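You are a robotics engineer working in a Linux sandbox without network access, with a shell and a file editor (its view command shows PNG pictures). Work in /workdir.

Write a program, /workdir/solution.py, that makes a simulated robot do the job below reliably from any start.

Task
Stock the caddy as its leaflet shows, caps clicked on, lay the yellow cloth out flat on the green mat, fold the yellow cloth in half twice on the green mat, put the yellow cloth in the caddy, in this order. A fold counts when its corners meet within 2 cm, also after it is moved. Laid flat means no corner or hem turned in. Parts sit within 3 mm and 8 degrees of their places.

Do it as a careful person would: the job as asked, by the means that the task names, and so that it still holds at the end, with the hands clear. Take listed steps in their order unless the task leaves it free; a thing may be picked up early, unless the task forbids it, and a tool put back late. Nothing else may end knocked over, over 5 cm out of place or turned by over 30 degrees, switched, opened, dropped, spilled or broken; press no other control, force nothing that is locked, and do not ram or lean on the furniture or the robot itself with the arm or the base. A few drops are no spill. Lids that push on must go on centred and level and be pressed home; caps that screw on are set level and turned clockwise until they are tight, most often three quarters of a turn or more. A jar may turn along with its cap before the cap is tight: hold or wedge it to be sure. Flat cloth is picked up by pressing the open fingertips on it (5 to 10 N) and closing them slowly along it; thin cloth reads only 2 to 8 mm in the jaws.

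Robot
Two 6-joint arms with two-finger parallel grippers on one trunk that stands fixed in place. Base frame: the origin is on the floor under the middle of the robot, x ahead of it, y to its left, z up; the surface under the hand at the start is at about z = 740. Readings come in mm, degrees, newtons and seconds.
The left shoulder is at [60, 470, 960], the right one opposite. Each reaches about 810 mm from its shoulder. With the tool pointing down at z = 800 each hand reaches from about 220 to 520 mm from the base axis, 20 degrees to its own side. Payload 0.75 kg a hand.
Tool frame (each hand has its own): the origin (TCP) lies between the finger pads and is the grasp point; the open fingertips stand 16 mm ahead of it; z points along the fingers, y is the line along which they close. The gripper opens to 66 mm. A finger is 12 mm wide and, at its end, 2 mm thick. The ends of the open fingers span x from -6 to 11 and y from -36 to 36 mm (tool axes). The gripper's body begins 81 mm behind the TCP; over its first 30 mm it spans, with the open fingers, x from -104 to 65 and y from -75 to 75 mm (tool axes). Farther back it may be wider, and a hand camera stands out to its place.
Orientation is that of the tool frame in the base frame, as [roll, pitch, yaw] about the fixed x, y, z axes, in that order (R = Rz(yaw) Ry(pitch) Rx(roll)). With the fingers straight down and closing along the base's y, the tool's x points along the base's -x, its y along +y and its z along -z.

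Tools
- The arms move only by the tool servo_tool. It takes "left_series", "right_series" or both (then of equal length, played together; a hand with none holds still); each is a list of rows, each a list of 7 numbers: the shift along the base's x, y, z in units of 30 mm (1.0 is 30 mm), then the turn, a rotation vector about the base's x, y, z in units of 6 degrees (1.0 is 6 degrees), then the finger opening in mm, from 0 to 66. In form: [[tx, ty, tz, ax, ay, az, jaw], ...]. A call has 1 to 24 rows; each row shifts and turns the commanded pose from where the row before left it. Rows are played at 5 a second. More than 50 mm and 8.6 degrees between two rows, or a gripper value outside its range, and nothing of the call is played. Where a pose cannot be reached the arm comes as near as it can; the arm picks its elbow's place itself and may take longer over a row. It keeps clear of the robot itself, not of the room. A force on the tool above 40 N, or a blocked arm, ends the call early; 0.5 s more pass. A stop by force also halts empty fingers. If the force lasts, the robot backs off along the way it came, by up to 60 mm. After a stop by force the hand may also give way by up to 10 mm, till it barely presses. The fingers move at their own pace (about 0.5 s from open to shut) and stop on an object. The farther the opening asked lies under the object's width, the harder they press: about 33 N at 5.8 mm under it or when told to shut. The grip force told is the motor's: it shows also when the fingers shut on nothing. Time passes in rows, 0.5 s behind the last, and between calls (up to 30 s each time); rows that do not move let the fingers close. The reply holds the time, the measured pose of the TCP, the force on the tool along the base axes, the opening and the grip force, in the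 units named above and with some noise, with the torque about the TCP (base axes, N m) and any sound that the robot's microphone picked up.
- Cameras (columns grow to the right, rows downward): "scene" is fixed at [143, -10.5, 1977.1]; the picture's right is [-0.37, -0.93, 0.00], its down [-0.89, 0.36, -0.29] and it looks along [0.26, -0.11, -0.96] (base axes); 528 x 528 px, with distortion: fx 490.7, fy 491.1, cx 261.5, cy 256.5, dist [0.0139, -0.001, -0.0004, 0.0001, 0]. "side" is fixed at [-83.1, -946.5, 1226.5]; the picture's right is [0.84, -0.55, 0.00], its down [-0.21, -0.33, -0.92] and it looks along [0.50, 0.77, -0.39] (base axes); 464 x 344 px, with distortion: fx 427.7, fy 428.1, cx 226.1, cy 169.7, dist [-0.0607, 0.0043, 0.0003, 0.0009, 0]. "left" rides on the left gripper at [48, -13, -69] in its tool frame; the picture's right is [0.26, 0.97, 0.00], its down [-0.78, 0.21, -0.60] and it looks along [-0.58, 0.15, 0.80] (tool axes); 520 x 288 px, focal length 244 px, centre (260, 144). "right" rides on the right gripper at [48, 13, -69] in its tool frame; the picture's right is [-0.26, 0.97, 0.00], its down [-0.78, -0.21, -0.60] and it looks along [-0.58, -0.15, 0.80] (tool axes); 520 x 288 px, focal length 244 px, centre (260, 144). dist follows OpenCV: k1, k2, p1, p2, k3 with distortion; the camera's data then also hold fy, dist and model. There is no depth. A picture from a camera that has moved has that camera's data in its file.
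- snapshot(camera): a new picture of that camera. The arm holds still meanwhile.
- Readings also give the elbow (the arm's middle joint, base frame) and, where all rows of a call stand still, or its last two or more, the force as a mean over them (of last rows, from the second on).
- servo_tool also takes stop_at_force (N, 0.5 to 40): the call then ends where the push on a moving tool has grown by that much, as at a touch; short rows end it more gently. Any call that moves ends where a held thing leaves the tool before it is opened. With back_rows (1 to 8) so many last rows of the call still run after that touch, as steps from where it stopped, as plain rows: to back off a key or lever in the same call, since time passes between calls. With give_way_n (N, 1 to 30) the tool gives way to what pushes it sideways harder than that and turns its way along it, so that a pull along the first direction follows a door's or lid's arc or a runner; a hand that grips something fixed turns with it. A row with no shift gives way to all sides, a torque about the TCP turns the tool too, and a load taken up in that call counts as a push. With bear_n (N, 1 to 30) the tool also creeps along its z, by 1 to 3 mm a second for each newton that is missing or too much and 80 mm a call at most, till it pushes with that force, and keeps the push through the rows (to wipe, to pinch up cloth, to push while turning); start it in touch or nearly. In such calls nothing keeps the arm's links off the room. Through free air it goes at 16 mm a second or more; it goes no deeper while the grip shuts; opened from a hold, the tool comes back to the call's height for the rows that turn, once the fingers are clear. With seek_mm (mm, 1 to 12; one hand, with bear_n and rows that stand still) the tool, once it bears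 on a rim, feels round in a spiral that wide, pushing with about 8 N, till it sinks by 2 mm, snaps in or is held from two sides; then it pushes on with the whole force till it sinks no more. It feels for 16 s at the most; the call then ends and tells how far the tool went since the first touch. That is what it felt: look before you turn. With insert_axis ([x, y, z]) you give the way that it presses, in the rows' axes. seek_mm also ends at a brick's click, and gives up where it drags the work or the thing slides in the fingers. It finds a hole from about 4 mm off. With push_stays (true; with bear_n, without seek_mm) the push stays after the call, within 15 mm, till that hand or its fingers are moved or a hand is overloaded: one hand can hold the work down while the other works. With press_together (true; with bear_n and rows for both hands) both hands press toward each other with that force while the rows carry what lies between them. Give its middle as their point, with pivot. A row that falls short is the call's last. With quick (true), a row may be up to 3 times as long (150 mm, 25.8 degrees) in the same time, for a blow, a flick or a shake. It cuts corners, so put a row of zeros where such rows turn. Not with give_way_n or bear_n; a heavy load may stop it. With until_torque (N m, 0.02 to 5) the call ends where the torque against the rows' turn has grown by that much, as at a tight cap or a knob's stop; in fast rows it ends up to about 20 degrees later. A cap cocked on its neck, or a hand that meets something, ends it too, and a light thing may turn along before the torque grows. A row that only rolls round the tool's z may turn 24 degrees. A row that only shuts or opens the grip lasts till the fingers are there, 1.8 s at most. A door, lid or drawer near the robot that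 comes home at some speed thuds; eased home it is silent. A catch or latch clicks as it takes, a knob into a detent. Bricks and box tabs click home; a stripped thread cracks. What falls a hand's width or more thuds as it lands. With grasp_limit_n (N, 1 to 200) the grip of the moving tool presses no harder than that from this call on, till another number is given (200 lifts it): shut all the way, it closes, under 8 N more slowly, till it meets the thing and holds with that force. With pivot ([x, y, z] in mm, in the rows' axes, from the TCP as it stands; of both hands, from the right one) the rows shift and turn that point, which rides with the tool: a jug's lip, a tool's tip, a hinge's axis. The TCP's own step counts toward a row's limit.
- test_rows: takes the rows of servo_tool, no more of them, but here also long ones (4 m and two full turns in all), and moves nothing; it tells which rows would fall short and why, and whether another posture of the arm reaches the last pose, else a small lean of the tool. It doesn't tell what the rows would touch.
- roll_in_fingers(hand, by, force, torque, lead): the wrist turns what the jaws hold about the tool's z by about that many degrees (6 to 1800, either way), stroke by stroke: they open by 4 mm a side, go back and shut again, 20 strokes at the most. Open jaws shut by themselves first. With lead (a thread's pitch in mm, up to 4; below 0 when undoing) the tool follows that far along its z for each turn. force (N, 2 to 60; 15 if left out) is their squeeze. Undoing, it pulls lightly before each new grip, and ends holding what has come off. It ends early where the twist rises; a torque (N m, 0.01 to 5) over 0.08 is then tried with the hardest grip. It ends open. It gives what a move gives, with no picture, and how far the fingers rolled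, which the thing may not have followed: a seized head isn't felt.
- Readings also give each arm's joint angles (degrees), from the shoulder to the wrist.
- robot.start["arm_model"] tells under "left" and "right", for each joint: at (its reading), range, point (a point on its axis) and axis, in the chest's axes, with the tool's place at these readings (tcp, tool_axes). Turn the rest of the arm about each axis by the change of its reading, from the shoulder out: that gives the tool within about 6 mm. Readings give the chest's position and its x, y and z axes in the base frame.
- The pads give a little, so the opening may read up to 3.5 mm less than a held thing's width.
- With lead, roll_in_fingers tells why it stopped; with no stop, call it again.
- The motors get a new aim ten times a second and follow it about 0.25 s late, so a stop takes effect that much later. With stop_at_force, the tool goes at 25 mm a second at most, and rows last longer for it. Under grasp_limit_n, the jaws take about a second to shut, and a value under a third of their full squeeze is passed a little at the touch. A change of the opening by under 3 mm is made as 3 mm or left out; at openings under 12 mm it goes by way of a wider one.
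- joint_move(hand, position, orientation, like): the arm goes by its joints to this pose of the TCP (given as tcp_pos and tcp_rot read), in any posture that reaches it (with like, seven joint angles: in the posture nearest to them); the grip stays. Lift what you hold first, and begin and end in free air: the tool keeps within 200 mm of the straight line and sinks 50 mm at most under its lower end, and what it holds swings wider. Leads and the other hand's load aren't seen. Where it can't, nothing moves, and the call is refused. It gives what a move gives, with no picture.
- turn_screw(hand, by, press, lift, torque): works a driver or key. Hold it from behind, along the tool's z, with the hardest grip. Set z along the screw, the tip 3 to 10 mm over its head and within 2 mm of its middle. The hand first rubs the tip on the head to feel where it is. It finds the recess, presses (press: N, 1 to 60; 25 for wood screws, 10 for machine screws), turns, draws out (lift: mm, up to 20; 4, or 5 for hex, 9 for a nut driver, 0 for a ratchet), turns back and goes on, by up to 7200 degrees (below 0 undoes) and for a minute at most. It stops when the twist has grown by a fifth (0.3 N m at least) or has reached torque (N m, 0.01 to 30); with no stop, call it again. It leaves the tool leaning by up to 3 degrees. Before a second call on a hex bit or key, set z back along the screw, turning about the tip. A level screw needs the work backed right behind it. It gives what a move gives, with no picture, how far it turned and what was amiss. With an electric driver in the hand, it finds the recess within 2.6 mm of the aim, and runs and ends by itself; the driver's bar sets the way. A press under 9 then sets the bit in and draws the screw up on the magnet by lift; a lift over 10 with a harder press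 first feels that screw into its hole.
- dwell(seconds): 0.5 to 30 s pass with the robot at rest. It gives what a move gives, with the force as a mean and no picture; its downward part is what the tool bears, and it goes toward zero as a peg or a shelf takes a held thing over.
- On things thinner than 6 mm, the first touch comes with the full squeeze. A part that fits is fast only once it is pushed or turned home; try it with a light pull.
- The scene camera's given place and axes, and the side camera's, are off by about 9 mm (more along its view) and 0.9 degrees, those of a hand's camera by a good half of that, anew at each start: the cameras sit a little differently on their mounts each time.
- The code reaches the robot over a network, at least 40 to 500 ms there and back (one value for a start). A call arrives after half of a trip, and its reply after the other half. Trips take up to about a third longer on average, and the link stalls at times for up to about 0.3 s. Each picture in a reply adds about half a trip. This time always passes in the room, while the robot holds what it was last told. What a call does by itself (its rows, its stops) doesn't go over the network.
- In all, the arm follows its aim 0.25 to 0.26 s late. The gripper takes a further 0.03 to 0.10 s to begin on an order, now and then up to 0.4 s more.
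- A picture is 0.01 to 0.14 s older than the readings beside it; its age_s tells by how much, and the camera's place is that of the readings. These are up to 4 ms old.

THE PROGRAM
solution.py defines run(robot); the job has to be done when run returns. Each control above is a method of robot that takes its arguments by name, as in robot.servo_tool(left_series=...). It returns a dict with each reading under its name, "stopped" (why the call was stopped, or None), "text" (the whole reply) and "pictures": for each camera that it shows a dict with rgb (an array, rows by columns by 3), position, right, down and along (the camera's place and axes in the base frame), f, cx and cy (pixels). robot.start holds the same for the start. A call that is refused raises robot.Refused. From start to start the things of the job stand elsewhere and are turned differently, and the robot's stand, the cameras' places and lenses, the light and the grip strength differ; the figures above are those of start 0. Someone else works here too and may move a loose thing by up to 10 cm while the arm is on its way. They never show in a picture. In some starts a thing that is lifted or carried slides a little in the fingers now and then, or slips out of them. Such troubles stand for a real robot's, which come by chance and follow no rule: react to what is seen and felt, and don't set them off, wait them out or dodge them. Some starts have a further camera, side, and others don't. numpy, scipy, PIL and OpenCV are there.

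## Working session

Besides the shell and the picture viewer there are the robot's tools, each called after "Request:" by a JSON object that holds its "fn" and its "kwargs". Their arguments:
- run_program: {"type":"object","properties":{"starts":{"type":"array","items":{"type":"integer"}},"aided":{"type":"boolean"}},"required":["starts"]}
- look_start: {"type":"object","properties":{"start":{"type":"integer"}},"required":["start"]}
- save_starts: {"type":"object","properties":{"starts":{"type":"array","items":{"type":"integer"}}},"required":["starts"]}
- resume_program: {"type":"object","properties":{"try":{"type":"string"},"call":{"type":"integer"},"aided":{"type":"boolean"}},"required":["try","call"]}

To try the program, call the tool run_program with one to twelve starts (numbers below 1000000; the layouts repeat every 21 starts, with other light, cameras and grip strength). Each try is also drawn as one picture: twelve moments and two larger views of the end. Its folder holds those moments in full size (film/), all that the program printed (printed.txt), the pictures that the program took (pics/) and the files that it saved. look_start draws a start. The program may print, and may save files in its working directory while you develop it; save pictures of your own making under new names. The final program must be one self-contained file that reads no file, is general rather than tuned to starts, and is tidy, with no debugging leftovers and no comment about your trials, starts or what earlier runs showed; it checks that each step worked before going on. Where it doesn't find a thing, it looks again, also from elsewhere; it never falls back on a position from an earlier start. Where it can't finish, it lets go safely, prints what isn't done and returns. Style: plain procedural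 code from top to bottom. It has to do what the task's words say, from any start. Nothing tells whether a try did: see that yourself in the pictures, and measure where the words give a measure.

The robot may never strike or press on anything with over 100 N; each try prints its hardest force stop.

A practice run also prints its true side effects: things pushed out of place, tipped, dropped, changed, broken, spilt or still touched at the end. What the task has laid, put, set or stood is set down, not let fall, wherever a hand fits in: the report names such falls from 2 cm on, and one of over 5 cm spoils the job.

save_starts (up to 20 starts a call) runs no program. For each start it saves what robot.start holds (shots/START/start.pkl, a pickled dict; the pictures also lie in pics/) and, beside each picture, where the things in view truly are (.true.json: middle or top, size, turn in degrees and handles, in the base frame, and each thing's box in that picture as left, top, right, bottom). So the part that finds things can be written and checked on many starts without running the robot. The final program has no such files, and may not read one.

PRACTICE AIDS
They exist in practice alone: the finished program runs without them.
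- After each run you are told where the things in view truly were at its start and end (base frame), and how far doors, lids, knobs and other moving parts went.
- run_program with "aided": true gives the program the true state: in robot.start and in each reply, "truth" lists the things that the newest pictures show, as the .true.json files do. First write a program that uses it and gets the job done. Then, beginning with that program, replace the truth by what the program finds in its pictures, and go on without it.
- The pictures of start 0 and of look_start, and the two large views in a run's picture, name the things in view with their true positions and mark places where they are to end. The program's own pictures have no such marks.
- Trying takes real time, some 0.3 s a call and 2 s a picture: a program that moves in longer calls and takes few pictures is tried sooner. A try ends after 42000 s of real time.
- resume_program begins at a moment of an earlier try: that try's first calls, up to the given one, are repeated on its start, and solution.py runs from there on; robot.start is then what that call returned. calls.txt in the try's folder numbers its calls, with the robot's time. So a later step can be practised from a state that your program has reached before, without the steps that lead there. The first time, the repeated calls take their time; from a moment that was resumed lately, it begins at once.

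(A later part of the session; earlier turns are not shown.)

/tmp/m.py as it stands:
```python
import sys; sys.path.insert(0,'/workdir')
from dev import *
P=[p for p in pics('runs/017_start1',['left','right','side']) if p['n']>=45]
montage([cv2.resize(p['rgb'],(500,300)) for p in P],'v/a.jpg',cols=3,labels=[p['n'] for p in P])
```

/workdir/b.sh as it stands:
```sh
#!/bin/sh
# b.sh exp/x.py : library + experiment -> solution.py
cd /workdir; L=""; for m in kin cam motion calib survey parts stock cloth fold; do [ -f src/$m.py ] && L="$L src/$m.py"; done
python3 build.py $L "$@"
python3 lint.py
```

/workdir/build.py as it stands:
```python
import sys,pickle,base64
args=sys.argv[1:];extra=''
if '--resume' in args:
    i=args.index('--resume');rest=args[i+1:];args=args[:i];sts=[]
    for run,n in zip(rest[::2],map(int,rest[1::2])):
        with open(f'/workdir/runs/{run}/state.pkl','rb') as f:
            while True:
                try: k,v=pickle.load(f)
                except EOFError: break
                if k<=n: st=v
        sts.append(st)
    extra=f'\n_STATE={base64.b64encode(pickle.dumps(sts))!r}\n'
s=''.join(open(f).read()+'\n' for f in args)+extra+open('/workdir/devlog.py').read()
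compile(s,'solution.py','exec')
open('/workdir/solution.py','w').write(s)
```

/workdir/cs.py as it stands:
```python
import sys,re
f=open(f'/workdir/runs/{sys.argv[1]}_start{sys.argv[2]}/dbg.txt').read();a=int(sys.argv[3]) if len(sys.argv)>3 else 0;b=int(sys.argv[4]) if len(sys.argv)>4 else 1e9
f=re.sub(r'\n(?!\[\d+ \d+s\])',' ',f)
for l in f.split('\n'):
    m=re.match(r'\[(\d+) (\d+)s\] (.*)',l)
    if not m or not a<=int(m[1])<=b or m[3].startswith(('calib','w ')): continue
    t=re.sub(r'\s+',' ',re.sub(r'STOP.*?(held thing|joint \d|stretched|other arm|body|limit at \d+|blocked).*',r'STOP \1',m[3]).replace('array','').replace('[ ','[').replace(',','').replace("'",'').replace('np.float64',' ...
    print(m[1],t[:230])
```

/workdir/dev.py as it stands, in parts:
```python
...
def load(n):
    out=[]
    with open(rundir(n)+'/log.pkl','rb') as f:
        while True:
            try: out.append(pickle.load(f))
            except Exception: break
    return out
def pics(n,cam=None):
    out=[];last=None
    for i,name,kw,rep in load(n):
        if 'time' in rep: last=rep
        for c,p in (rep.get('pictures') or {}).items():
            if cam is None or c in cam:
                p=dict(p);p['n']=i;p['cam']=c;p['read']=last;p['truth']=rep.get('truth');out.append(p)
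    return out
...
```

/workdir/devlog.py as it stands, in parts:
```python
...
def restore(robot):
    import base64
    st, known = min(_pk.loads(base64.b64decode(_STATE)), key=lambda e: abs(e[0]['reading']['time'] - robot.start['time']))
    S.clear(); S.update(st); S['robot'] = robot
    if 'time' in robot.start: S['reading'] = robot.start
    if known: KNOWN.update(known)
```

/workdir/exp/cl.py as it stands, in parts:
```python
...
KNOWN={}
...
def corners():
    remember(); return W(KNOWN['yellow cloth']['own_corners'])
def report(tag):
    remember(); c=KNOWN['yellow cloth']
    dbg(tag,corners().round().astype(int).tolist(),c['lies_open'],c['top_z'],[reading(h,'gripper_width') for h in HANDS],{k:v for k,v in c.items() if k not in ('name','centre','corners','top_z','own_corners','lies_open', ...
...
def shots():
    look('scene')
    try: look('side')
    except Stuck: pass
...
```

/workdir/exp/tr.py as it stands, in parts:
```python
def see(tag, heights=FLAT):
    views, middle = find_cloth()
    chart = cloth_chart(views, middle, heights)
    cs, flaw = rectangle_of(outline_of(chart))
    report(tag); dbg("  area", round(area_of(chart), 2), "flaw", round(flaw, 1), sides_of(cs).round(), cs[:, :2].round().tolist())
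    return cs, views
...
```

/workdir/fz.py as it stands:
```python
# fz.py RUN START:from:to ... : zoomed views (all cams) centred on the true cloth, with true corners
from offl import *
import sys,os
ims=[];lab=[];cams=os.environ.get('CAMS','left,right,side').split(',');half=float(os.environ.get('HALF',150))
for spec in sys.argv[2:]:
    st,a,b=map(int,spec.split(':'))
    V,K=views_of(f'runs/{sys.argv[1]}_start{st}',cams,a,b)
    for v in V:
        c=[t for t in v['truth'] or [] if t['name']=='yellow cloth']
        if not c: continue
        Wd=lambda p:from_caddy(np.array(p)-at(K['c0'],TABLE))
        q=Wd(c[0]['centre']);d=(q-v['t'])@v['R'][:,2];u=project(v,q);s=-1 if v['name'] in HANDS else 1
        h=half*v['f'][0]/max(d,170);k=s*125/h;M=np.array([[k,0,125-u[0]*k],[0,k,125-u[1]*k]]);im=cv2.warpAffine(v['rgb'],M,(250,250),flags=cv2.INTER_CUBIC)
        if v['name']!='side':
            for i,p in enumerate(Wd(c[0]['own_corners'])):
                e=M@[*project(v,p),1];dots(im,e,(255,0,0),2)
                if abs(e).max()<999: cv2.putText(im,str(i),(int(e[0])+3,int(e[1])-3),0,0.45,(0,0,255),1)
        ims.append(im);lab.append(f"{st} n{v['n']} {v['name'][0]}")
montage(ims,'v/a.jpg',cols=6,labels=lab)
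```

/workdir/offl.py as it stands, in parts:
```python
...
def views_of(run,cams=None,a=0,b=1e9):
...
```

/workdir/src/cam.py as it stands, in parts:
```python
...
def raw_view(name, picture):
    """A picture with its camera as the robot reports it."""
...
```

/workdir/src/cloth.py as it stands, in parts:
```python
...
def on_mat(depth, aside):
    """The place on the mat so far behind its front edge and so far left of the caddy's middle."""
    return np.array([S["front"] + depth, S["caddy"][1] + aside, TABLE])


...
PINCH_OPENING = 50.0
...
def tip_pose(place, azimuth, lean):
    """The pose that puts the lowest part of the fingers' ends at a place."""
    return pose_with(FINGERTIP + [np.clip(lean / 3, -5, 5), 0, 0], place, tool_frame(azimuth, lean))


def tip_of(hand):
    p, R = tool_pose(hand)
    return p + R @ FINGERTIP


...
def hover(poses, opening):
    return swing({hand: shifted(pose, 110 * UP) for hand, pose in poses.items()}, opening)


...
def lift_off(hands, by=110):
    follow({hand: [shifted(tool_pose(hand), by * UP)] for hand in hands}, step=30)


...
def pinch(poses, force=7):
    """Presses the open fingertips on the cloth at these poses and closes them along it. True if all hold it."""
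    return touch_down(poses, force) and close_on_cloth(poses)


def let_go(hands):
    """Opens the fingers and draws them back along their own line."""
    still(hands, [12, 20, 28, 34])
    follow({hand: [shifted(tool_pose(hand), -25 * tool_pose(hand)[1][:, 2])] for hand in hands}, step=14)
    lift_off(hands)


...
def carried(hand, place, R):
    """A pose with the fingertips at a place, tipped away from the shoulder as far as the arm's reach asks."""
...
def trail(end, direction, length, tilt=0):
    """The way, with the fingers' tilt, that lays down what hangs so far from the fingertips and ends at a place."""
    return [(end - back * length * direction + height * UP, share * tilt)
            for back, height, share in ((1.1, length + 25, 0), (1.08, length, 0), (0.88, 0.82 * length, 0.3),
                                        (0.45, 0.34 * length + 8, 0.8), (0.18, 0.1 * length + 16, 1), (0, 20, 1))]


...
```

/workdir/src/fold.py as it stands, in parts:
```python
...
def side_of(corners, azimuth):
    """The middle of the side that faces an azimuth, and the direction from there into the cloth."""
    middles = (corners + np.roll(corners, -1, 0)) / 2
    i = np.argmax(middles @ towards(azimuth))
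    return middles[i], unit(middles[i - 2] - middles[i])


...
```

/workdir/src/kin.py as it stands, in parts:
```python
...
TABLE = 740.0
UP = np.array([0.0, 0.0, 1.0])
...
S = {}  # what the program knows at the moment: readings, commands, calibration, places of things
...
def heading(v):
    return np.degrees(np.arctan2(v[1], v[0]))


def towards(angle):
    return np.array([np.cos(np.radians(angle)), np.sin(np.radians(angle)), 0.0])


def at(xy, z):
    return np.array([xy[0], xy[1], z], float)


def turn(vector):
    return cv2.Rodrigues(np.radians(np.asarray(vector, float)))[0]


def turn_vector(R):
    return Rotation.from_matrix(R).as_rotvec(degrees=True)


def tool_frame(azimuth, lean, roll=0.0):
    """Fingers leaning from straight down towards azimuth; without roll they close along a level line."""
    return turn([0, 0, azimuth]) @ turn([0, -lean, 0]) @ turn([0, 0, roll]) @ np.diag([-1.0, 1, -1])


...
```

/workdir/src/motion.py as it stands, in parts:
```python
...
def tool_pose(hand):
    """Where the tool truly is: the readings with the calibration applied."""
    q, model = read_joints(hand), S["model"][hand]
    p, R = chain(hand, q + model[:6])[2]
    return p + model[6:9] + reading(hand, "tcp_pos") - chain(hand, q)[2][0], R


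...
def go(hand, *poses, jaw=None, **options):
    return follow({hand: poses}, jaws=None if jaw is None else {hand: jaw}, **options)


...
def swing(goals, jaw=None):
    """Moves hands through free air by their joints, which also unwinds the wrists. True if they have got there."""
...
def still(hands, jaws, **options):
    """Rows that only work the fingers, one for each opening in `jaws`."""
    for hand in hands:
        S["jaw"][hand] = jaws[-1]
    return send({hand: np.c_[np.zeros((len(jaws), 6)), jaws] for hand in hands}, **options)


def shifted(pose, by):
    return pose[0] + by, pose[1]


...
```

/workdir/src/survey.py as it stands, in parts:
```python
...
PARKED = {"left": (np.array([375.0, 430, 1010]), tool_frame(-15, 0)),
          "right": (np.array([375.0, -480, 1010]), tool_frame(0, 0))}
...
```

```bash
cd /workdir; python3 cs.py 025 3 | cut -c1-150; python3 cs.py 026 6 | cut -c1-150
```

```text
5 FOLD1 [[500 -131 741|496 155 744|510 167 741|506 -128 742]] 0.51 756.0 [65.5 65.5]
5 area 0.54 flaw 5.6 [150. 299. 147. 302.|[355.0 -130.0|505.0 -135.0|511.0 164.0|364.0 172.0]]
11 STOP held thing
12 pinch [(left ([480.1 2.6 743.4]) 3.9) (right ([379.6 19.1 741.1]) 2.2)]
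14 pinched [[485 -132 741|496 154 741|512 155 741|489 -129 742]] 0.44 761.0 [3.9 2.2]
15 STOP joint 2
17 lay [[532 159 799|500 261 781|531 257 793|533 155 807]] 0.14 909.0 [3.9 2.2]
18 STOP joint 2
20 lay [[520 161 787|486 260 769|518 260 780|522 158 795]] 0.12 905.0 [3.9 2.2]
23 lay [[545 84 742|494 170 751|505 171 754|544 72 741]] 0.29 774.0 [3.9 2.2]
31 FOLD2 [[545 85 741|495 174 741|506 171 743|545 71 741]] 0.3 768.0 [66.0 66.0]
31 area 0.3 flaw 44.6 [152. 184. 192. 142.|[370.0 19.0|519.0 -15.0|547.0 167.0|355.0 160.0]]
32 scoop strain 7.740488481760828
38 scooped True [10.6 11.7 -1.6]
43 pinch [(right ([449.9 43. 760.7]) 3.7)|13.6]
47 hang [[587 -208 832|555 -132 768|581 -122 778|575 -219 841]] 0.09 942.0 [66.0 3.7]
50 laid [[614 -259 745|546 -175 749|579 -180 749|595 -272 745]] 0.27 801.0 [66.0 3.7]
56 END [[614 -255 746|545 -174 749|578 -179 749|596 -268 745]] 0.3 782.0 [66.0 65.8]
5 FOLD1 [[449 -130 741|457 161 741|458 167 742|452 -128 744]] 0.51 752.0 [65.5 65.5]
5 area 0.48 flaw 4.6 [151. 296. 119. 297.|[312.0 -142.0|463.0 -143.0|446.0 152.0|326.0 155.0]]
6 STOP blocked
8 STOP blocked
16 pinch [(left ([429.6 -7.9 746.6]) 13.5) (right ([340.5 4.1 741.5]) 3.5)]
18 pinched [[441 -132 741|443 162 741|444 157 743|440 -129 743]] 0.47 756.0 [13.5 3.5]
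19 STOP held thing
21 lay [[404 -127 741|414 155 741|414 150 744|413 -116 743]] 0.4 829.0 [0.0 2.0]
22 STOP joint 2
24 lay [[363 109 741|411 154 741|414 165 741|375 116 742]] 0.18 859.0 [0.0 2.0]
27 lay [[362 107 741|409 151 741|414 164 742|368 98 742]] 0.26 781.0 [0.0 2.0]
35 FOLD2 [[362 107 741|409 151 741|413 164 742|368 98 742]] 0.26 780.0 [66.0 66.0]
35 area 0.22 flaw 22.6 [157. 117. 120. 161.|[309.0 -6.0|459.0 36.0|425.0 149.0|305.0 155.0]]
36 scoop strain 7.999625626797691
42 scooped True [8.7 10.1 -2.6]
47 pinch [(right ([379.2 56.1 757.5]) 2.0)|14.2]
51 hang [[454 -118 741|408 -103 744|580 -175 768|550 -192 758]] 0.15 909.0 [66.0 2.0]
54 laid [[464 -113 741|433 -94 753|570 -184 764|538 -201 745]] 0.28 802.0 [66.0 2.0]
60 END [[464 -114 741|434 -99 742|570 -184 764|538 -200 745]] 0.29 799.0 [66.0 66.0]
```

```bash
cd /workdir && grep STOP runs/025_start3/dbg.txt runs/026_start6/dbg.txt | cut -c1-330; CAMS=left,right,side HALF=150 python3 fz.py 025 3:4:56; cp v/a.jpg v/b.jpg;  CAMS=left,right,side,scene HALF=170 python3 fz.py 026 6:0:21; python3 -c "
import cv2,numpy as np
cv2.imwrite('v/a.jpg',np.vstack([cv2.imread('v/b.jpg'),cv2.imread('v/a.jpg')]))"
```

```text
runs/025_start3/dbg.txt:[11 180s] STOP stopped in row 8 (left hand): the held thing left the tool; the commanded pose is now the measured one []
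runs/025_start3/dbg.txt:[15 187s] STOP None [('right hand out of reach, approached as far as the arm can', 'row 17 (row 17: joint 2 at its end (1 is at the shoulder); short by 16.0 mm and 6.0 degrees)')]
runs/025_start3/dbg.txt:[18 189s] STOP None [('right hand out of reach, approached as far as the arm can', 'row 1 (row 1: joint 2 at its end (1 is at the shoulder); short by 12.0 mm and 3.0 degrees)')]
runs/026_start6/dbg.txt:[6 166s] STOP stopped in row 15 (right hand): the arm was blocked; the commanded pose is now the measured one []
runs/026_start6/dbg.txt:[8 168s] STOP stopped in row 3 (right hand): the arm was blocked (hand on the other arm); the commanded pose is now the measured one []
runs/026_start6/dbg.txt:[19 184s] STOP stopped in row 5 (left hand): the held thing left the tool; the commanded pose is now the measured one []
runs/026_start6/dbg.txt:[22 187s] STOP None [('right hand out of reach, approached as far as the arm can', 'row 11 (row 11: joint 2 at its end (1 is at the shoulder); short by 8.0 mm and 2.0 degrees)')]
```

View /workdir/v/a.jpg

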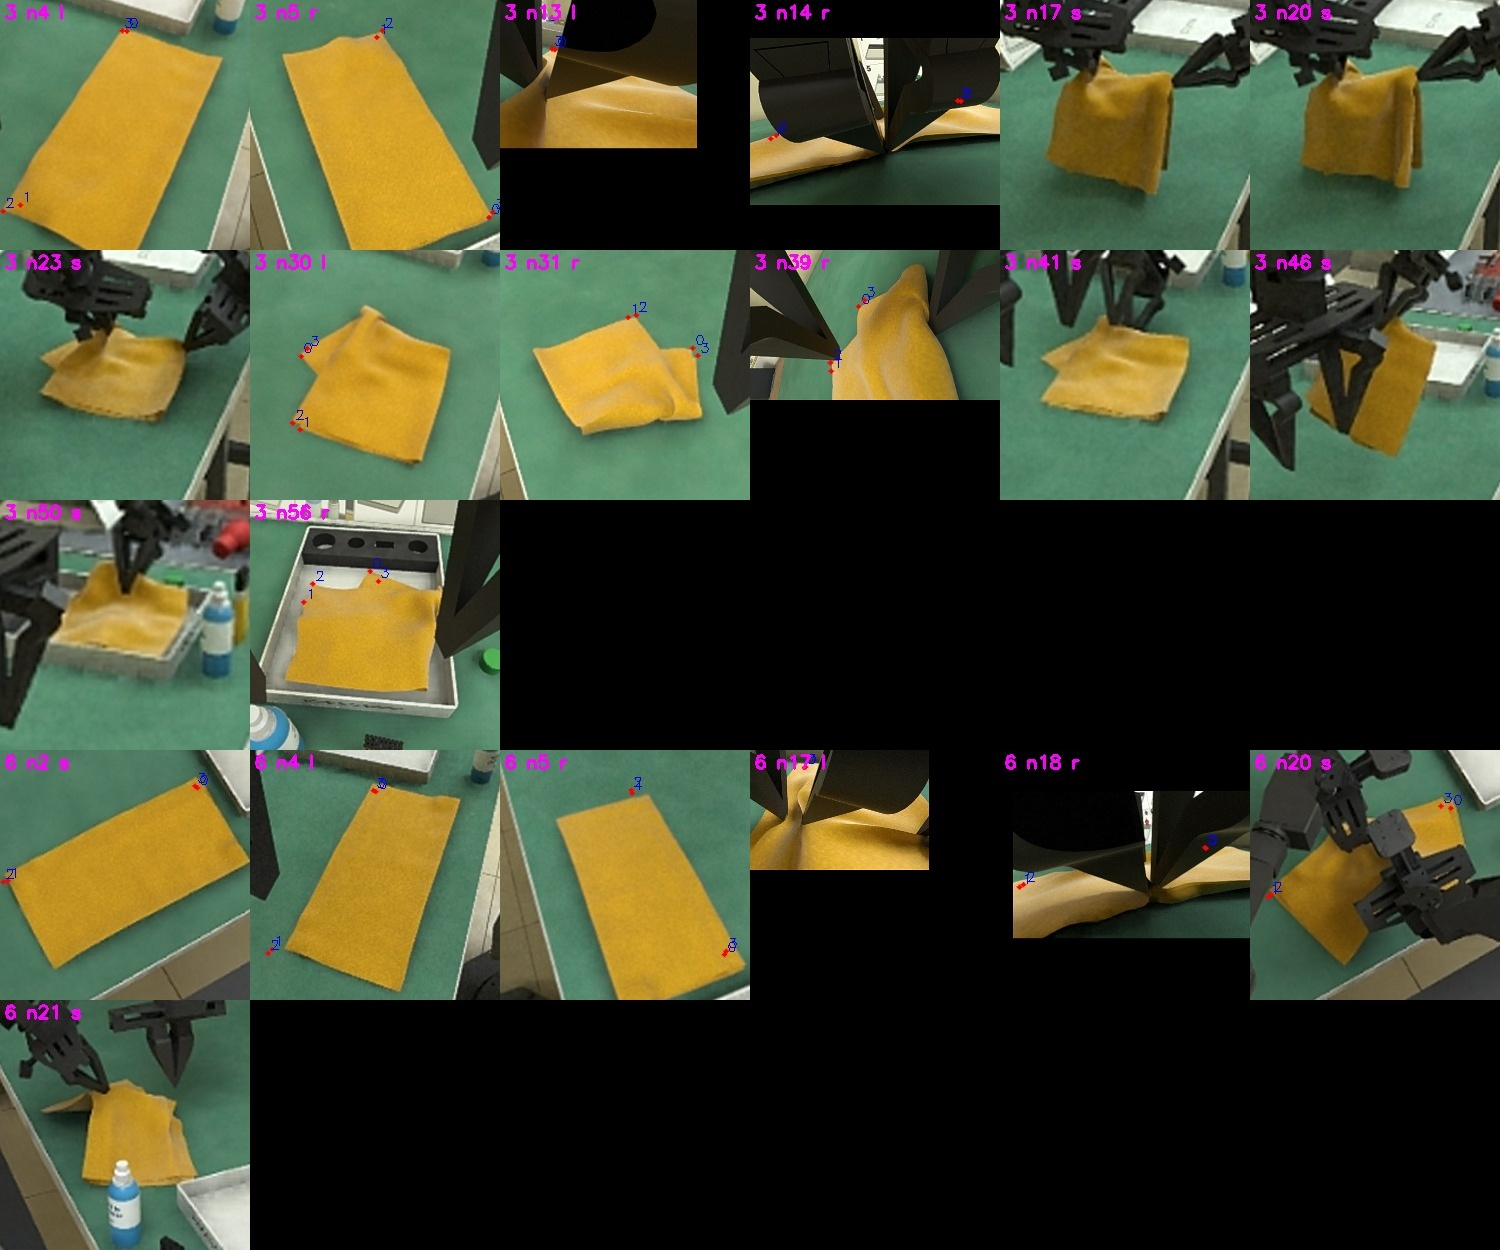

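```bash
cd /workdir && cat src/cam.py | sed -n 1,60p; python3 - <<'E'
from dev import *
import numpy as np
for run,ns in (('runs/026_start6',range(1,6)),('runs/022_start6',range(96,101)),('runs/024_start6',range(1,6))):
    L=load(run)
    for n in ns:
        k,name,kw,rep=L[n]
        print(run[5:8],n,name,rep.get('time'),rep.get('left_tcp_pos'),rep.get('right_tcp_pos'),[(c,np.round(p['position'],1),p.get('age_s')) for c,p in rep.get('pictures',{}).items()], len(kw.get('left_series',[])))
E
```

```text
# ---------------------------------------------------------------- cameras and outlines

def project(view, points):
    """Pixels (column, row) of points; those behind the camera go far off the picture."""
    c = (points - view["t"]) @ view["R"]
    depth = c[..., 2:]
    xy = np.where(depth > 5, c[..., :2] / np.maximum(depth, 5), 50.0)
    r2 = np.minimum((xy**2).sum(-1, keepdims=True), 1.5)
    return xy * (1 + view["k"][0] * r2 + view["k"][1] * r2**2) * view["f"] + view["centre"]


def rays(view, pixels):
    seen = (np.asarray(pixels, float) - view["centre"]) / view["f"]
    xy = seen
    for _ in range(4):
        r2 = (xy**2).sum(-1, keepdims=True)
        xy = seen / (1 + view["k"][0] * r2 + view["k"][1] * r2**2)
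    d = np.concatenate([xy, np.ones_like(xy[..., :1])], -1) @ view["R"].T
    return d / np.linalg.norm(d, axis=-1, keepdims=True)


def on_plane(view, pixels, z):
    d = rays(view, pixels)
    return view["t"] + d * (z - view["t"][2]) / np.minimum(d[..., 2:], -1e-3)


def sample(image, pixels, outside=0.0, order=1):
    return ndimage.map_coordinates(image, [pixels[..., 1], pixels[..., 0]], order=order, cval=outside)


def raw_view(name, picture):
    """A picture with its camera as the robot reports it."""
    u, _, v = np.linalg.svd(np.array([picture["right"], picture["down"], picture["along"]], float).T)
    return {"name": name, "rgb": picture["rgb"], "R": u @ v, "t": np.array(picture["position"], float),
            "f": np.array([picture["f"], picture.get("fy", picture["f"])], float),
            "centre": np.array([picture["cx"], picture["cy"]]) - 0.5, "k": list(picture.get("dist", [0, 0]))[:2],
            "free": np.ones(picture["rgb"].shape[:2], np.float32)}


def nudged(view, x):
    """The view with its camera turned (x[:3]) and shifted (x[3:6]) in its own axes."""
    return dict(view, R=view["R"] @ turn(x[:3]), t=view["t"] + view["R"] @ x[3:6])


def line_samples(a, b, outward, step):
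    """Rows of (point, tangent, outward direction) along a straight edge."""
    count = max(2, int(np.linalg.norm(b - a) / step))
    points = a + ((np.arange(count) + 0.5) / count)[:, None] * (b - a)
    return np.c_[points, np.tile(np.r_[unit(b - a), outward], (count, 1))]


def box_outline(low, high, eye, step):
    """Samples of those edges of an upright box that form its outline seen from `eye`."""
    ends, out = np.array([low, high], float), []
    for along in range(3):
        i, j = (along + 1) % 3, (along + 2) % 3
        for si in (0, 1):
            for sj in (0, 1):
                if ((eye[i] > ends[si, i]) == si) == ((eye[j] > ends[sj, j]) == sj):
                    continue
026 1 servo_tool 158.7 [380.2, 427.9, 1012.6] [370.3, -487.0, 1011.1] [] 1
026 2 snapshot None None None [('scene', array([ -86. ,  183.6, 2263.3]), 0.027)] 0
026 3 servo_tool 161.8 [302.9, 206.9, 1075.7] [303.4, -189.8, 1073.8] [] 11
026 4 snapshot None None None [('left', array([ 287.3,  252. , 1146.1]), 0.029)] 0
026 5 snapshot None None None [('right', array([ 281.5, -231.8, 1145.9]), 0.034)] 0
022 96 servo_tool 157.9 [385.2, 420.6, 1012.7] [370.4, -485.8, 1014.6] [] 13
022 97 snapshot None None None [('scene', array([ -86. ,  183.6, 2263.3]), 0.024)] 0
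022 98 servo_tool 161.0 [288.4, 211.2, 1076.0] [292.1, -182.4, 1075.3] [] 11
022 99 snapshot None None None [('left', array([ 271.6,  258.8, 1144.7]), 0.026)] 0
022 100 snapshot None None None [('right', array([ 267.5, -221.9, 1147.6]), 0.041)] 0
024 1 servo_tool 158.7 [380.2, 427.9, 1012.6] [370.3, -487.0, 1011.1] [] 1
024 2 snapshot None None None [('scene', array([ -86. ,  183.6, 2263.3]), 0.027)] 0
024 3 servo_tool 161.8 [302.9, 206.9, 1075.7] [303.4, -189.8, 1073.8] [] 11
024 4 snapshot None None None [('left', array([ 287.3,  252. , 1146.1]), 0.029)] 0
024 5 snapshot None None None [('right', array([ 281.5, -231.8, 1145.9]), 0.034)] 0
```

```bash
cd /workdir && sed -n '/^def camera_in_tool/,/^def /p;/^def look/,/^def /p;/^def finger_mask/,/^def /p;/^def colour_map/,/^def /p;/^def mat_colour/,/^def /p;/^def learn_colour_cast/,/^def /p' src/*.py; python3 - <<'E'
from offl import *
for run,a,b in (('runs/026_start6',4,5),('runs/022_start6',99,100)):
    V,K=views_of(run,['left','right'],a,b)
    P=[p for p in pics(run,['left','right']) if a<=p['n']<=b]
    for v,p in zip(V,P):
        r=raw_view(v['name'],p)
        print(run,v['name'],turn_vector(v['R']@r['R'].T).round(2),(v['t']-r['t']).round(1),p['read'][v['name']+'_joint angles'])
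E
```

```text
def mat_colour(view):
    hue, sat, val = hue_sat_val(view)
    return hue_near(hue, 152, 35) * ramp(sat, 0.15, 0.25) * ramp(val, 0.1, 0.16)


def mat_brightness(view):
def camera_in_tool(hand):
    side = 1 if hand == "right" else -1
    u, _, v = np.linalg.svd([[-0.2557 * side, -0.7759, -0.5768], [0.9668, -0.205 * side, -0.1526 * side],
                             [0, -0.5967, 0.8025]])
    return {"R": u @ v, "t": np.array([48, 12.7 * side, -69.5])}


def finger_outline(opening):
def look(name):
    raw = raw_view(name, call("snapshot", camera=name)["pictures"][name])
    if name not in HANDS:
        return nudged(raw, S["model"][name])
    raw["chain"] = chain(name, read_joints(name))
    raw["free"] = clear_of_fingers(raw, reading(name, "gripper_width"))
    return dict(calibrated(raw, S["model"][name]), raw=raw)


def fit_mount(hand, views):
def learn_colour_cast(name, views):
    floor = from_caddy(grid(np.linspace(-95, 40, 8), np.linspace(-65, 65, 8), 4))
    seen = []
    for view in views:
        pixels = project(view, floor)
        rgb = np.stack([sample(view["rgb"][..., c], pixels, order=0) for c in range(3)], 1).astype(float)
        seen += [c / c.mean() for c, free in zip(rgb, sample(view["free"], pixels, order=0))
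                 if free and 0.7 * c.max() < c.min() and 90 < c.max() < 250]
    S["gain"][name] = 1 / np.median(seen, 0) if len(seen) > 10 else np.ones(3)


def calibrate_from(hand, views, free_caddy):
def colour_map(view, colour):
    """How much each pixel looks like a colour, from 0 to 1."""
    maps = view.setdefault("maps", {})
    if colour not in maps:
        hue, sat, val = hue_sat_val(view)
        level = mat_brightness(view)
        if colour == "mat":
            maps[colour] = mat_colour(view) * (1 - colour_map(view, "green"))
        elif colour == "any":
            maps[colour] = 1 - colour_map(view, "mat")
        elif colour == "pale":
            maps[colour] = ramp(sat, 0.3 + 0.12 * hue_near(hue, 80, 45), 0.2) * ramp(val, 0.5 * level, 0.7 * level)
        elif colour == "dark":
            maps[colour] = ramp(val, 0.75 * level, 0.55 * level) * ramp(sat, 0.55, 0.4)
        else:
            middle, width, least = HUES[colour]
            maps[colour] = hue_near(hue, middle, width) * ramp(sat, least - 0.08, least + 0.08) * ramp(val, 0.08, 0.13)
    return maps[colour]


def height_of(name):
def look_from(hand, pose):
    swing({hand: pose}, OPEN)
    return look(hand)


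def calibrate(hand, free_caddy):
runs/026_start6 left [ 0.23 -0.59  2.5 ] [-4.4 -5.6 -5.2] [47.0, 0.9, 0.0, 86.0, 0.5, 94.8, -37.5]
runs/026_start6 right [1.64 1.68 3.11] [5.2 0.9 6.5] [50.0, 3.5, 0.0, 83.1, -1.9, 95.1, -28.8]
runs/022_start6 left [ 2.6  -2.35 -0.3 ] [-5.8  1.7  5.5] [46.5, -2.3, 0.0, 89.7, 3.6, 93.3, -33.8]
runs/022_start6 right [2.98 1.71 6.21] [  2.1   7.7 -10.4] [52.5, 3.4, 0.0, 83.0, -2.6, 95.7, -23.4]
```

```bash
cd /workdir && python3 - <<'E'
from offl import *
np.set_printoptions(precision=2,suppress=True,linewidth=200)
for run,a,b in (('runs/026_start6',4,5),('runs/022_start6',99,100),('runs/022_start3',99,100)):
    V,K=views_of(run,['left','right'],a,b)
    print(run,K['start'],S['model']['left'],S['caddy'])
L=load('runs/026_start6');print(L[0][3].keys(),L[0][3].get('time'))
E
```

```text
runs/026_start6 3 [ 0.1  0.2 -0.3  0.9 -0.5 -2.2 -8.1 -0.5 -0.5  0.2 -0.3 -0.4  0.2  1.2  6.7] [ 549.8 -253.1    0.4]
runs/022_start6 6 [ -0.3   0.2  -0.3   3.7   0.1   0.7 -11.3  -3.6  -1.1   0.2   0.1  -0.6  -0.2   2.1  -5.2] [ 499.2 -252.7    1.1]
runs/022_start3 3 [ 0.1  0.2 -0.3  0.9 -0.5 -2.2 -8.1 -0.5 -0.5  0.2 -0.3 -0.4  0.2  1.2  6.7] [ 549.8 -253.1    0.4]
dict_keys(['stopped', 'text', 'time', 'left_tcp_pos', 'left_tcp_rot', 'left_contact_force', 'left_ft_torque', 'left_gripper_width', 'left_grasp_force', 'left_joint angles', 'left_elbow', 'right_tcp_pos', 'right_tcp_rot', 'right_contact_force', 'right_ft_torque', 'right_gripper_width', 'right_grasp_force', 'right_joint angles', 'right_elbow', "left joints allow a turn about the tool's z of", "right joints allow a turn about the tool's z of", 'chest position', 'chest axes', 'truth', 'pictures', 'arm_model']) 157.9
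```

```bash
cd /workdir && python3 - <<'E'
s=open('build.py').read()
s=s.replace("sts.append(st)","sts.append((float([l for l in open(f'/workdir/runs/{run}/calls.txt') if l.split()[0]==str(n)][0].split()[1]),st))")
open('build.py','w').write(s)
s=open('devlog.py').read()
s=s.replace("key=lambda e: abs(e[0]['reading']['time'] - robot.start['time']))","key=lambda e: abs(e[0] - robot.start['time']))[1]")
open('devlog.py','w').write(s)
E
cat > exp/f3.py <<'E'
def diamond(corners, lean0, lean1, extra, tilt):
    near, across = side_of(corners, 180); hand = 'left'; az = heading(across)
    pose = tip_pose(near + 13 * across, az, lean0)
    swing({'right': PARKED['right']}); hover({hand: pose}, PINCH_OPENING); pinch({hand: pose}); report('pinched')
    tip = tip_of(hand); d = towards(-90); end = on_mat(140, 385)
    way = [(p - extra * d * (i < 2), turn(t * np.cross(UP, d)) @ tool_frame(0, lean1)) for i, (p, t) in enumerate(trail(end, d, 185, tilt))]
    go(hand, carried(hand, tip + 70 * UP + 15 * across, tool_frame(az, (lean0 * 2 + lean1) / 3)), step=20); shots(); report('low')
    go(hand, carried(hand, tip + 230 * UP + 60 * across, tool_frame(az, lean1)), step=22); shots(); report('up')
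    for part in (way[:1], way[1:3], way[3:]):
        go(hand, *[carried(hand, *s) for s in part], step=22); shots(); report('lay')
    let_go([hand])
def run(robot):
    restore(robot); n = KNOWN['start']
    cs, views = see('FOLD1', (6,))
    diamond(cs, *{3: (40, -5, 90, 20), 6: (15, 15, 90, 20)}[n])
    cs, views = see('FOLD2', (10,))
E
./b.sh exp/cl.py exp/tr.py exp/f3.py --resume 022_start3 91 022_start6 96
```

```text
undefined TAB in quick_prepare
duplicates []
```

Request:
{"fn": "resume_program", "kwargs": {"try": "022_start3", "call": 91, "aided": true}}

```text
start 3: the program ran to its end; ended at 214 s after 36 calls; force stops 0; side effects: none; picture: runs/027_start3/film.png
truly, at the start (base frame, mm): blue spray bottle middle [374.0, -201.0, 793.0], turned 73.0 degrees; swab tube middle [353.0, -400.0, 781.0], turned -75.0 degrees; yellow dusting brush middle [367.0, -288.0, 785.0], turned -96.0 degrees; red air puffer middle [504.0, -71.0, 796.0], turned 70.0 degrees; orange spray cap middle [372.0, 80.0, 752.0], turned 139.0 degrees; green swab lid middle [482.0, -410.0, 748.0], turned -130.0 degrees; yellow cloth middle [565.0, 8.0, 758.0], its own corners [[520.0, 42.0, 741.0], [475.0, -22.0, 754.0], [668.0, -53.0, 741.0], [560.0, 66.0, 755.0]], 27% lying open; green mat top [624.0, 15.0, 740.0], turned -90.0 degrees; caddy top [521.0, -260.0, 744.0], turned -90.0 degrees; white cleaning caddy middle [550.0, -260.0, 754.0], turned -90.0 degrees
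truly, at the end (base frame, mm): blue spray bottle middle [374.0, -201.0, 793.0], turned 73.0 degrees; swab tube middle [353.0, -400.0, 781.0], turned -75.0 degrees; yellow dusting brush middle [367.0, -288.0, 785.0], turned -96.0 degrees; red air puffer middle [435.0, -584.0, 762.0], turned -14.0 degrees; orange spray cap middle [371.0, -481.0, 751.0], turned -151.0 degrees; green swab lid middle [482.0, -410.0, 748.0], turned -130.0 degrees; yellow cloth middle [448.0, 219.0, 749.0], its own corners [[403.0, 325.0, 741.0], [410.0, 317.0, 752.0], [471.0, 301.0, 746.0], [485.0, 301.0, 743.0]], 29% lying open; green mat top [624.0, 15.0, 740.0], turned -90.0 degrees; caddy top [521.0, -260.0, 744.0], turned -90.0 degrees; white cleaning caddy middle [550.0, -260.0, 754.0], turned -90.0 degrees
```

Request:
{"fn": "resume_program", "kwargs": {"try": "022_start6", "call": 96, "aided": true}}

```text
start 6: the program ran to its end; ended at 204 s after 36 calls; force stops 0; side effects: none; picture: runs/028_start6/film.png
truly, at the start (base frame, mm): blue spray bottle middle [288.0, -202.0, 793.0], turned -95.0 degrees; swab tube middle [374.0, -412.0, 781.0], turned -82.0 degrees; yellow dusting brush middle [292.0, -328.0, 785.0], turned -67.0 degrees; red air puffer middle [394.0, -41.0, 796.0], turned -152.0 degrees; orange spray cap middle [329.0, -424.0, 752.0], turned -143.0 degrees; green swab lid middle [361.0, -104.0, 748.0], turned 57.0 degrees; yellow cloth middle [506.0, 65.0, 756.0], its own corners [[463.0, 108.0, 741.0], [424.0, 38.0, 754.0], [586.0, -8.0, 741.0], [534.0, 128.0, 742.0]], 29% lying open; green mat top [574.0, 15.0, 740.0], turned -90.0 degrees; caddy top [471.0, -260.0, 744.0], turned -90.0 degrees; white cleaning caddy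 middle [500.0, -260.0, 754.0], turned -90.0 degrees; caddy leaflet middle [764.0, -210.0, 873.0], turned -95.0 degrees
truly, at the end (base frame, mm): blue spray bottle middle [288.0, -202.0, 793.0], turned -95.0 degrees; swab tube middle [374.0, -412.0, 781.0], turned -82.0 degrees; yellow dusting brush middle [292.0, -328.0, 785.0], turned -67.0 degrees; red air puffer middle [486.0, -543.0, 763.0], turned 168.0 degrees; orange spray cap middle [329.0, -424.0, 752.0], turned -143.0 degrees; green swab lid middle [416.0, -446.0, 748.0], turned 160.0 degrees; yellow cloth middle [404.0, 219.0, 748.0], its own corners [[377.0, 326.0, 741.0], [375.0, 325.0, 743.0], [426.0, 302.0, 745.0], [449.0, 296.0, 741.0]], 29% lying open; green mat top [574.0, 15.0, 740.0], turned -90.0 degrees; caddy top [471.0, -260.0, 744.0], turned -90.0 degrees; white cleaning caddy middle [500.0, -260.0, 754.0], turned -90.0 degrees
```

```bash
cd /workdir; python3 cs.py 027 3 | cut -c1-150; python3 cs.py 028 6 | cut -c1-150; cat > two.sh <<'E'
#!/bin/sh
# two.sh "RUN START:a:b" "RUN START:a:b" ... : fz.py for several runs, stacked -> v/a.jpg
cd /workdir; i=0; for a in "$@"; do python3 fz.py $a; cp v/a.jpg /tmp/p$i.jpg; i=$((i+1)); done
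python3 -c "
import cv2,numpy as np
I=[cv2.imread(f'/tmp/p{k}.jpg') for k in range($i)];w=max(i.shape[1] for i in I)
cv2.imwrite('v/a.jpg',np.vstack([np.pad(i,((0,0),(0,w-i.shape[1]),(0,0))) for i in I]))"
E
chmod +x two.sh; CAMS=left,right,side HALF=160 ./two.sh "027 3:12:99" "028 6:12:99"
```

```text
5 FOLD1 [[500 -131 741|496 155 744|510 167 741|506 -128 742]] 0.51 756.0 [65.5 65.5]
5 area 0.54 flaw 5.5 [150. 299. 147. 302.|[355.0 -130.0|505.0 -135.0|511.0 164.0|364.0 172.0]]
13 pinch [(left ([378.3 18.8 744.3]) 2.2)|16.7]
13 pinched [[493 -132 741|485 148 747|491 158 747|490 -116 743]] 0.46 771.0 [2.2 65.5]
16 low [[482 -127 741|479 137 752|484 148 754|482 -107 743]] 0.41 824.0 [2.0 65.5]
19 up [[431 18 776|441 30 787|471 24 805|454 -4 809]] 0.14 990.0 [2.0 65.5]
22 lay [[414 418 757|426 432 767|464 430 780|477 398 784]] 0.15 971.0 [2.0 65.5]
25 lay [[423 392 741|433 388 741|476 363 741|487 333 741]] 0.15 905.0 [2.0 65.5]
28 lay [[399 331 741|405 322 753|466 306 744|481 307 743]] 0.29 777.0 [2.2 65.5]
36 FOLD2 [[399 331 741|406 323 752|467 307 746|481 307 743]] 0.29 776.0 [66.0 65.5]
36 area 0.3 flaw 31.7 [141. 215. 138. 165.|[441.0 116.0|563.0 187.0|425.0 352.0|338.0 245.0]]
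5 FOLD1 [[447 -130 741|451 161 741|452 167 742|450 -128 744]] 0.51 752.0 [65.5 65.5]
5 area 0.53 flaw 5.3 [145. 300. 149. 302.|[306.0 -131.0|451.0 -131.0|455.0 169.0|306.0 171.0]]
13 pinch [(left ([327. 17.4 743.9]) 2.8)|12.8]
13 pinched [[437 -131 741|441 164 741|438 164 745|436 -124 743]] 0.48 757.0 [2.8 65.5]
16 low [[423 -124 741|433 160 741|432 159 743|422 -113 744]] 0.44 815.0 [2.0 65.5]
19 up [[391 20 780|393 21 782|415 50 811|417 11 811]] 0.13 991.0 [2.0 65.5]
22 lay [[382 424 756|384 426 758|409 459 787|416 421 788]] 0.13 968.0 [2.0 65.5]
25 lay [[392 375 741|390 377 742|425 350 741|436 313 741]] 0.14 904.0 [2.0 65.5]
28 lay [[365 331 741|362 330 743|413 307 745|438 302 741]] 0.29 782.0 [2.0 65.5]
36 FOLD2 [[365 331 741|363 330 743|414 308 745|438 302 741]] 0.29 776.0 [66.0 65.5]
36 area 0.29 flaw 33.4 [143. 201. 132. 168.|[384.0 117.0|509.0 185.0|392.0 348.0|294.0 259.0]]
```

View /workdir/v/a.jpg

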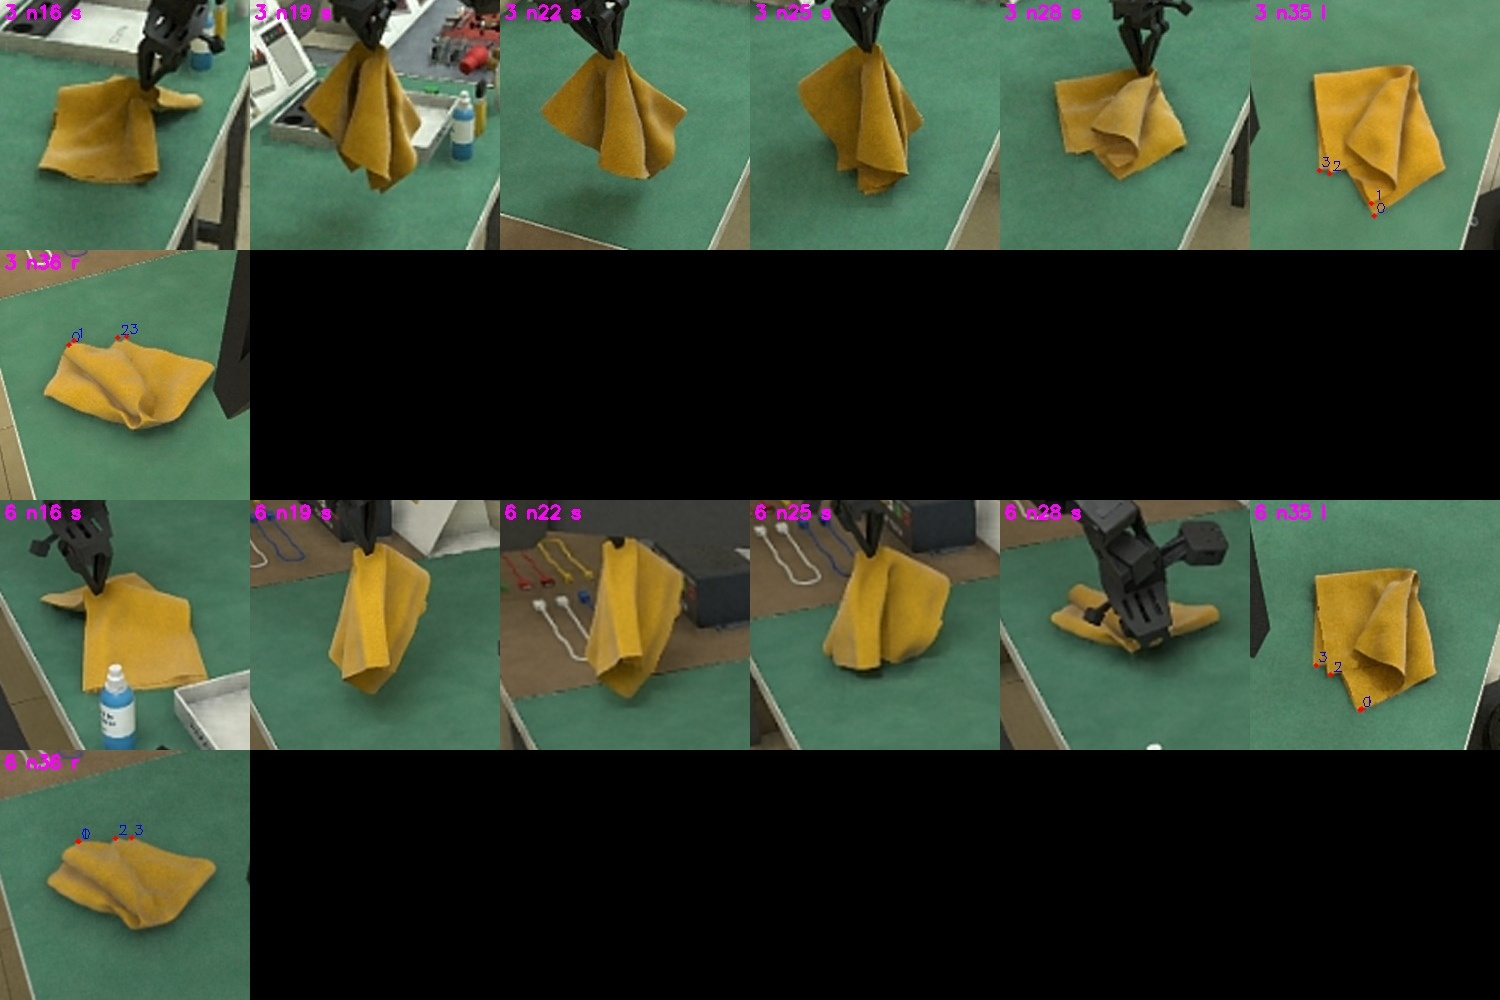

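```bash
cd /workdir
cat > exp/f4.py <<'E'
def tp(place, tilt): return carried('left', place, turn([tilt, 0, 0]) @ tool_frame(0, 0))
def take_end(cs):
    edge, inward = side_of(cs, 90)
    pose = tip_pose(edge + 19 * inward, heading(inward) + 90, 0)
    swing({'right': PARKED['right']}); hover({'left': pose}, PINCH_OPENING); pinch({'left': pose}); report('pinched'); shots()
    return at(tip_of('left'), TABLE)
Y = towards(90)
def far_end():
    c = corners(); return c[np.argsort(c[:, 2])[:2]].mean(0)
def direct(cs):
    p = take_end(cs); q = p + 280 * Y
    go('left', tp(p + 20 * Y + 14 * UP, 0), tp(q + 14 * UP, 0), step=24); shots(); report('pulled')
    arc = [tp(q - s * 202 * Y + z * UP, t) for s, z, t in ((.08, 40, 10), (.28, 72, 25), (.5, 80, 40), (.72, 66, 50), (.9, 38, 50), (1, 18, 50))]
    go('left', *arc[:3], step=18); shots(); report('mid')
    go('left', *arc[3:], step=18); shots(); report('over')
    still(['left'], [8, 14, 14]); shots(); report('open')
    go('left', shifted(tool_pose('left'), -55 * Y), step=12); shots(); report('swept'); lift_off(['left'])
def option_a(cs):
    p = take_end(cs); e = at([p[0], 120], TABLE)
    go('left', tp(p + 100 * UP, 0), tp(p + 60 * Y + 275 * UP, 0), tp(e + 300 * Y + 275 * UP, 0), step=26); shots(); report('hang')
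    go('left', *[tp(e + b * Y + z * UP, 0) for b, z in ((290, 245), (200, 215), (90, 150), (0, 100))], step=22); shots(); report('half')
    f = at(far_end(), TABLE); f[0] = p[0]
    go('left', *[tp(f - b * Y + z * UP, t) for b, z, t in ((120, 88, 0), (75, 62, -10), (32, 42, -20))], step=16); shots(); report('over')
    go('left', tp(f - 44 * Y + 18 * UP, -20), step=10); shots(); report('down')
    let_go(['left'])
def run(robot):
    restore(robot); n = KNOWN['start']
    cs, views = see('FOLD1', (6,))
    {3: direct, 6: option_a}[n](cs)
    cs, views = see('FOLD2', (10,))
E
./b.sh exp/cl.py exp/tr.py exp/f4.py --resume 022_start3 91 022_start6 96
```

```text
undefined TAB in quick_prepare
duplicates []
```

Request:
{"fn": "resume_program", "kwargs": {"try": "022_start3", "call": 91, "aided": true}}

```text
start 3: the program ran to its end; ended at 208 s after 36 calls; force stops 0; side effects: none; picture: runs/029_start3/film.png
truly, at the start (base frame, mm): blue spray bottle middle [374.0, -201.0, 793.0], turned 73.0 degrees; swab tube middle [353.0, -400.0, 781.0], turned -75.0 degrees; yellow dusting brush middle [367.0, -288.0, 785.0], turned -96.0 degrees; red air puffer middle [504.0, -71.0, 796.0], turned 70.0 degrees; orange spray cap middle [372.0, 80.0, 752.0], turned 139.0 degrees; green swab lid middle [482.0, -410.0, 748.0], turned -130.0 degrees; yellow cloth middle [565.0, 8.0, 758.0], its own corners [[520.0, 42.0, 741.0], [475.0, -22.0, 754.0], [668.0, -53.0, 741.0], [560.0, 66.0, 755.0]], 27% lying open; green mat top [624.0, 15.0, 740.0], turned -90.0 degrees; caddy top [521.0, -260.0, 744.0], turned -90.0 degrees; white cleaning caddy middle [550.0, -260.0, 754.0], turned -90.0 degrees
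truly, at the end (base frame, mm): blue spray bottle middle [374.0, -201.0, 793.0], turned 73.0 degrees; swab tube middle [353.0, -400.0, 781.0], turned -75.0 degrees; yellow dusting brush middle [367.0, -288.0, 785.0], turned -96.0 degrees; red air puffer middle [435.0, -584.0, 762.0], turned -14.0 degrees; orange spray cap middle [371.0, -481.0, 751.0], turned -151.0 degrees; green swab lid middle [482.0, -410.0, 748.0], turned -130.0 degrees; yellow cloth middle [433.0, 245.0, 745.0], its own corners [[490.0, 151.0, 741.0], [495.0, 206.0, 746.0], [503.0, 188.0, 743.0], [496.0, 158.0, 742.0]], 28% lying open; green mat top [624.0, 15.0, 740.0], turned -90.0 degrees; caddy top [521.0, -260.0, 744.0], turned -90.0 degrees; white cleaning caddy middle [550.0, -260.0, 754.0], turned -90.0 degrees
```

Request:
{"fn": "resume_program", "kwargs": {"try": "022_start6", "call": 96, "aided": true}}

```text
start 6: the program ran to its end; ended at 203 s after 35 calls; force stops 0; side effects: none; picture: runs/030_start6/film.png
truly, at the start (base frame, mm): blue spray bottle middle [288.0, -202.0, 793.0], turned -95.0 degrees; swab tube middle [374.0, -412.0, 781.0], turned -82.0 degrees; yellow dusting brush middle [292.0, -328.0, 785.0], turned -67.0 degrees; red air puffer middle [394.0, -41.0, 796.0], turned -152.0 degrees; orange spray cap middle [329.0, -424.0, 752.0], turned -143.0 degrees; green swab lid middle [361.0, -104.0, 748.0], turned 57.0 degrees; yellow cloth middle [506.0, 65.0, 756.0], its own corners [[463.0, 108.0, 741.0], [424.0, 38.0, 754.0], [586.0, -8.0, 741.0], [534.0, 128.0, 742.0]], 29% lying open; green mat top [574.0, 15.0, 740.0], turned -90.0 degrees; caddy top [471.0, -260.0, 744.0], turned -90.0 degrees; white cleaning caddy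 middle [500.0, -260.0, 754.0], turned -90.0 degrees; caddy leaflet middle [764.0, -210.0, 873.0], turned -95.0 degrees
truly, at the end (base frame, mm): blue spray bottle middle [288.0, -202.0, 793.0], turned -95.0 degrees; swab tube middle [374.0, -412.0, 781.0], turned -82.0 degrees; yellow dusting brush middle [292.0, -328.0, 785.0], turned -67.0 degrees; red air puffer middle [486.0, -543.0, 763.0], turned 168.0 degrees; orange spray cap middle [329.0, -424.0, 752.0], turned -143.0 degrees; green swab lid middle [416.0, -446.0, 748.0], turned 160.0 degrees; yellow cloth middle [383.0, 275.0, 749.0], its own corners [[410.0, 332.0, 741.0], [335.0, 274.0, 745.0], [454.0, 327.0, 754.0], [445.0, 349.0, 741.0]], 29% lying open; green mat top [574.0, 15.0, 740.0], turned -90.0 degrees; caddy top [471.0, -260.0, 744.0], turned -90.0 degrees; white data lead middle [392.0, 722.0, 743.0]; blue network lead middle [467.0, 723.0, 743.0]
```

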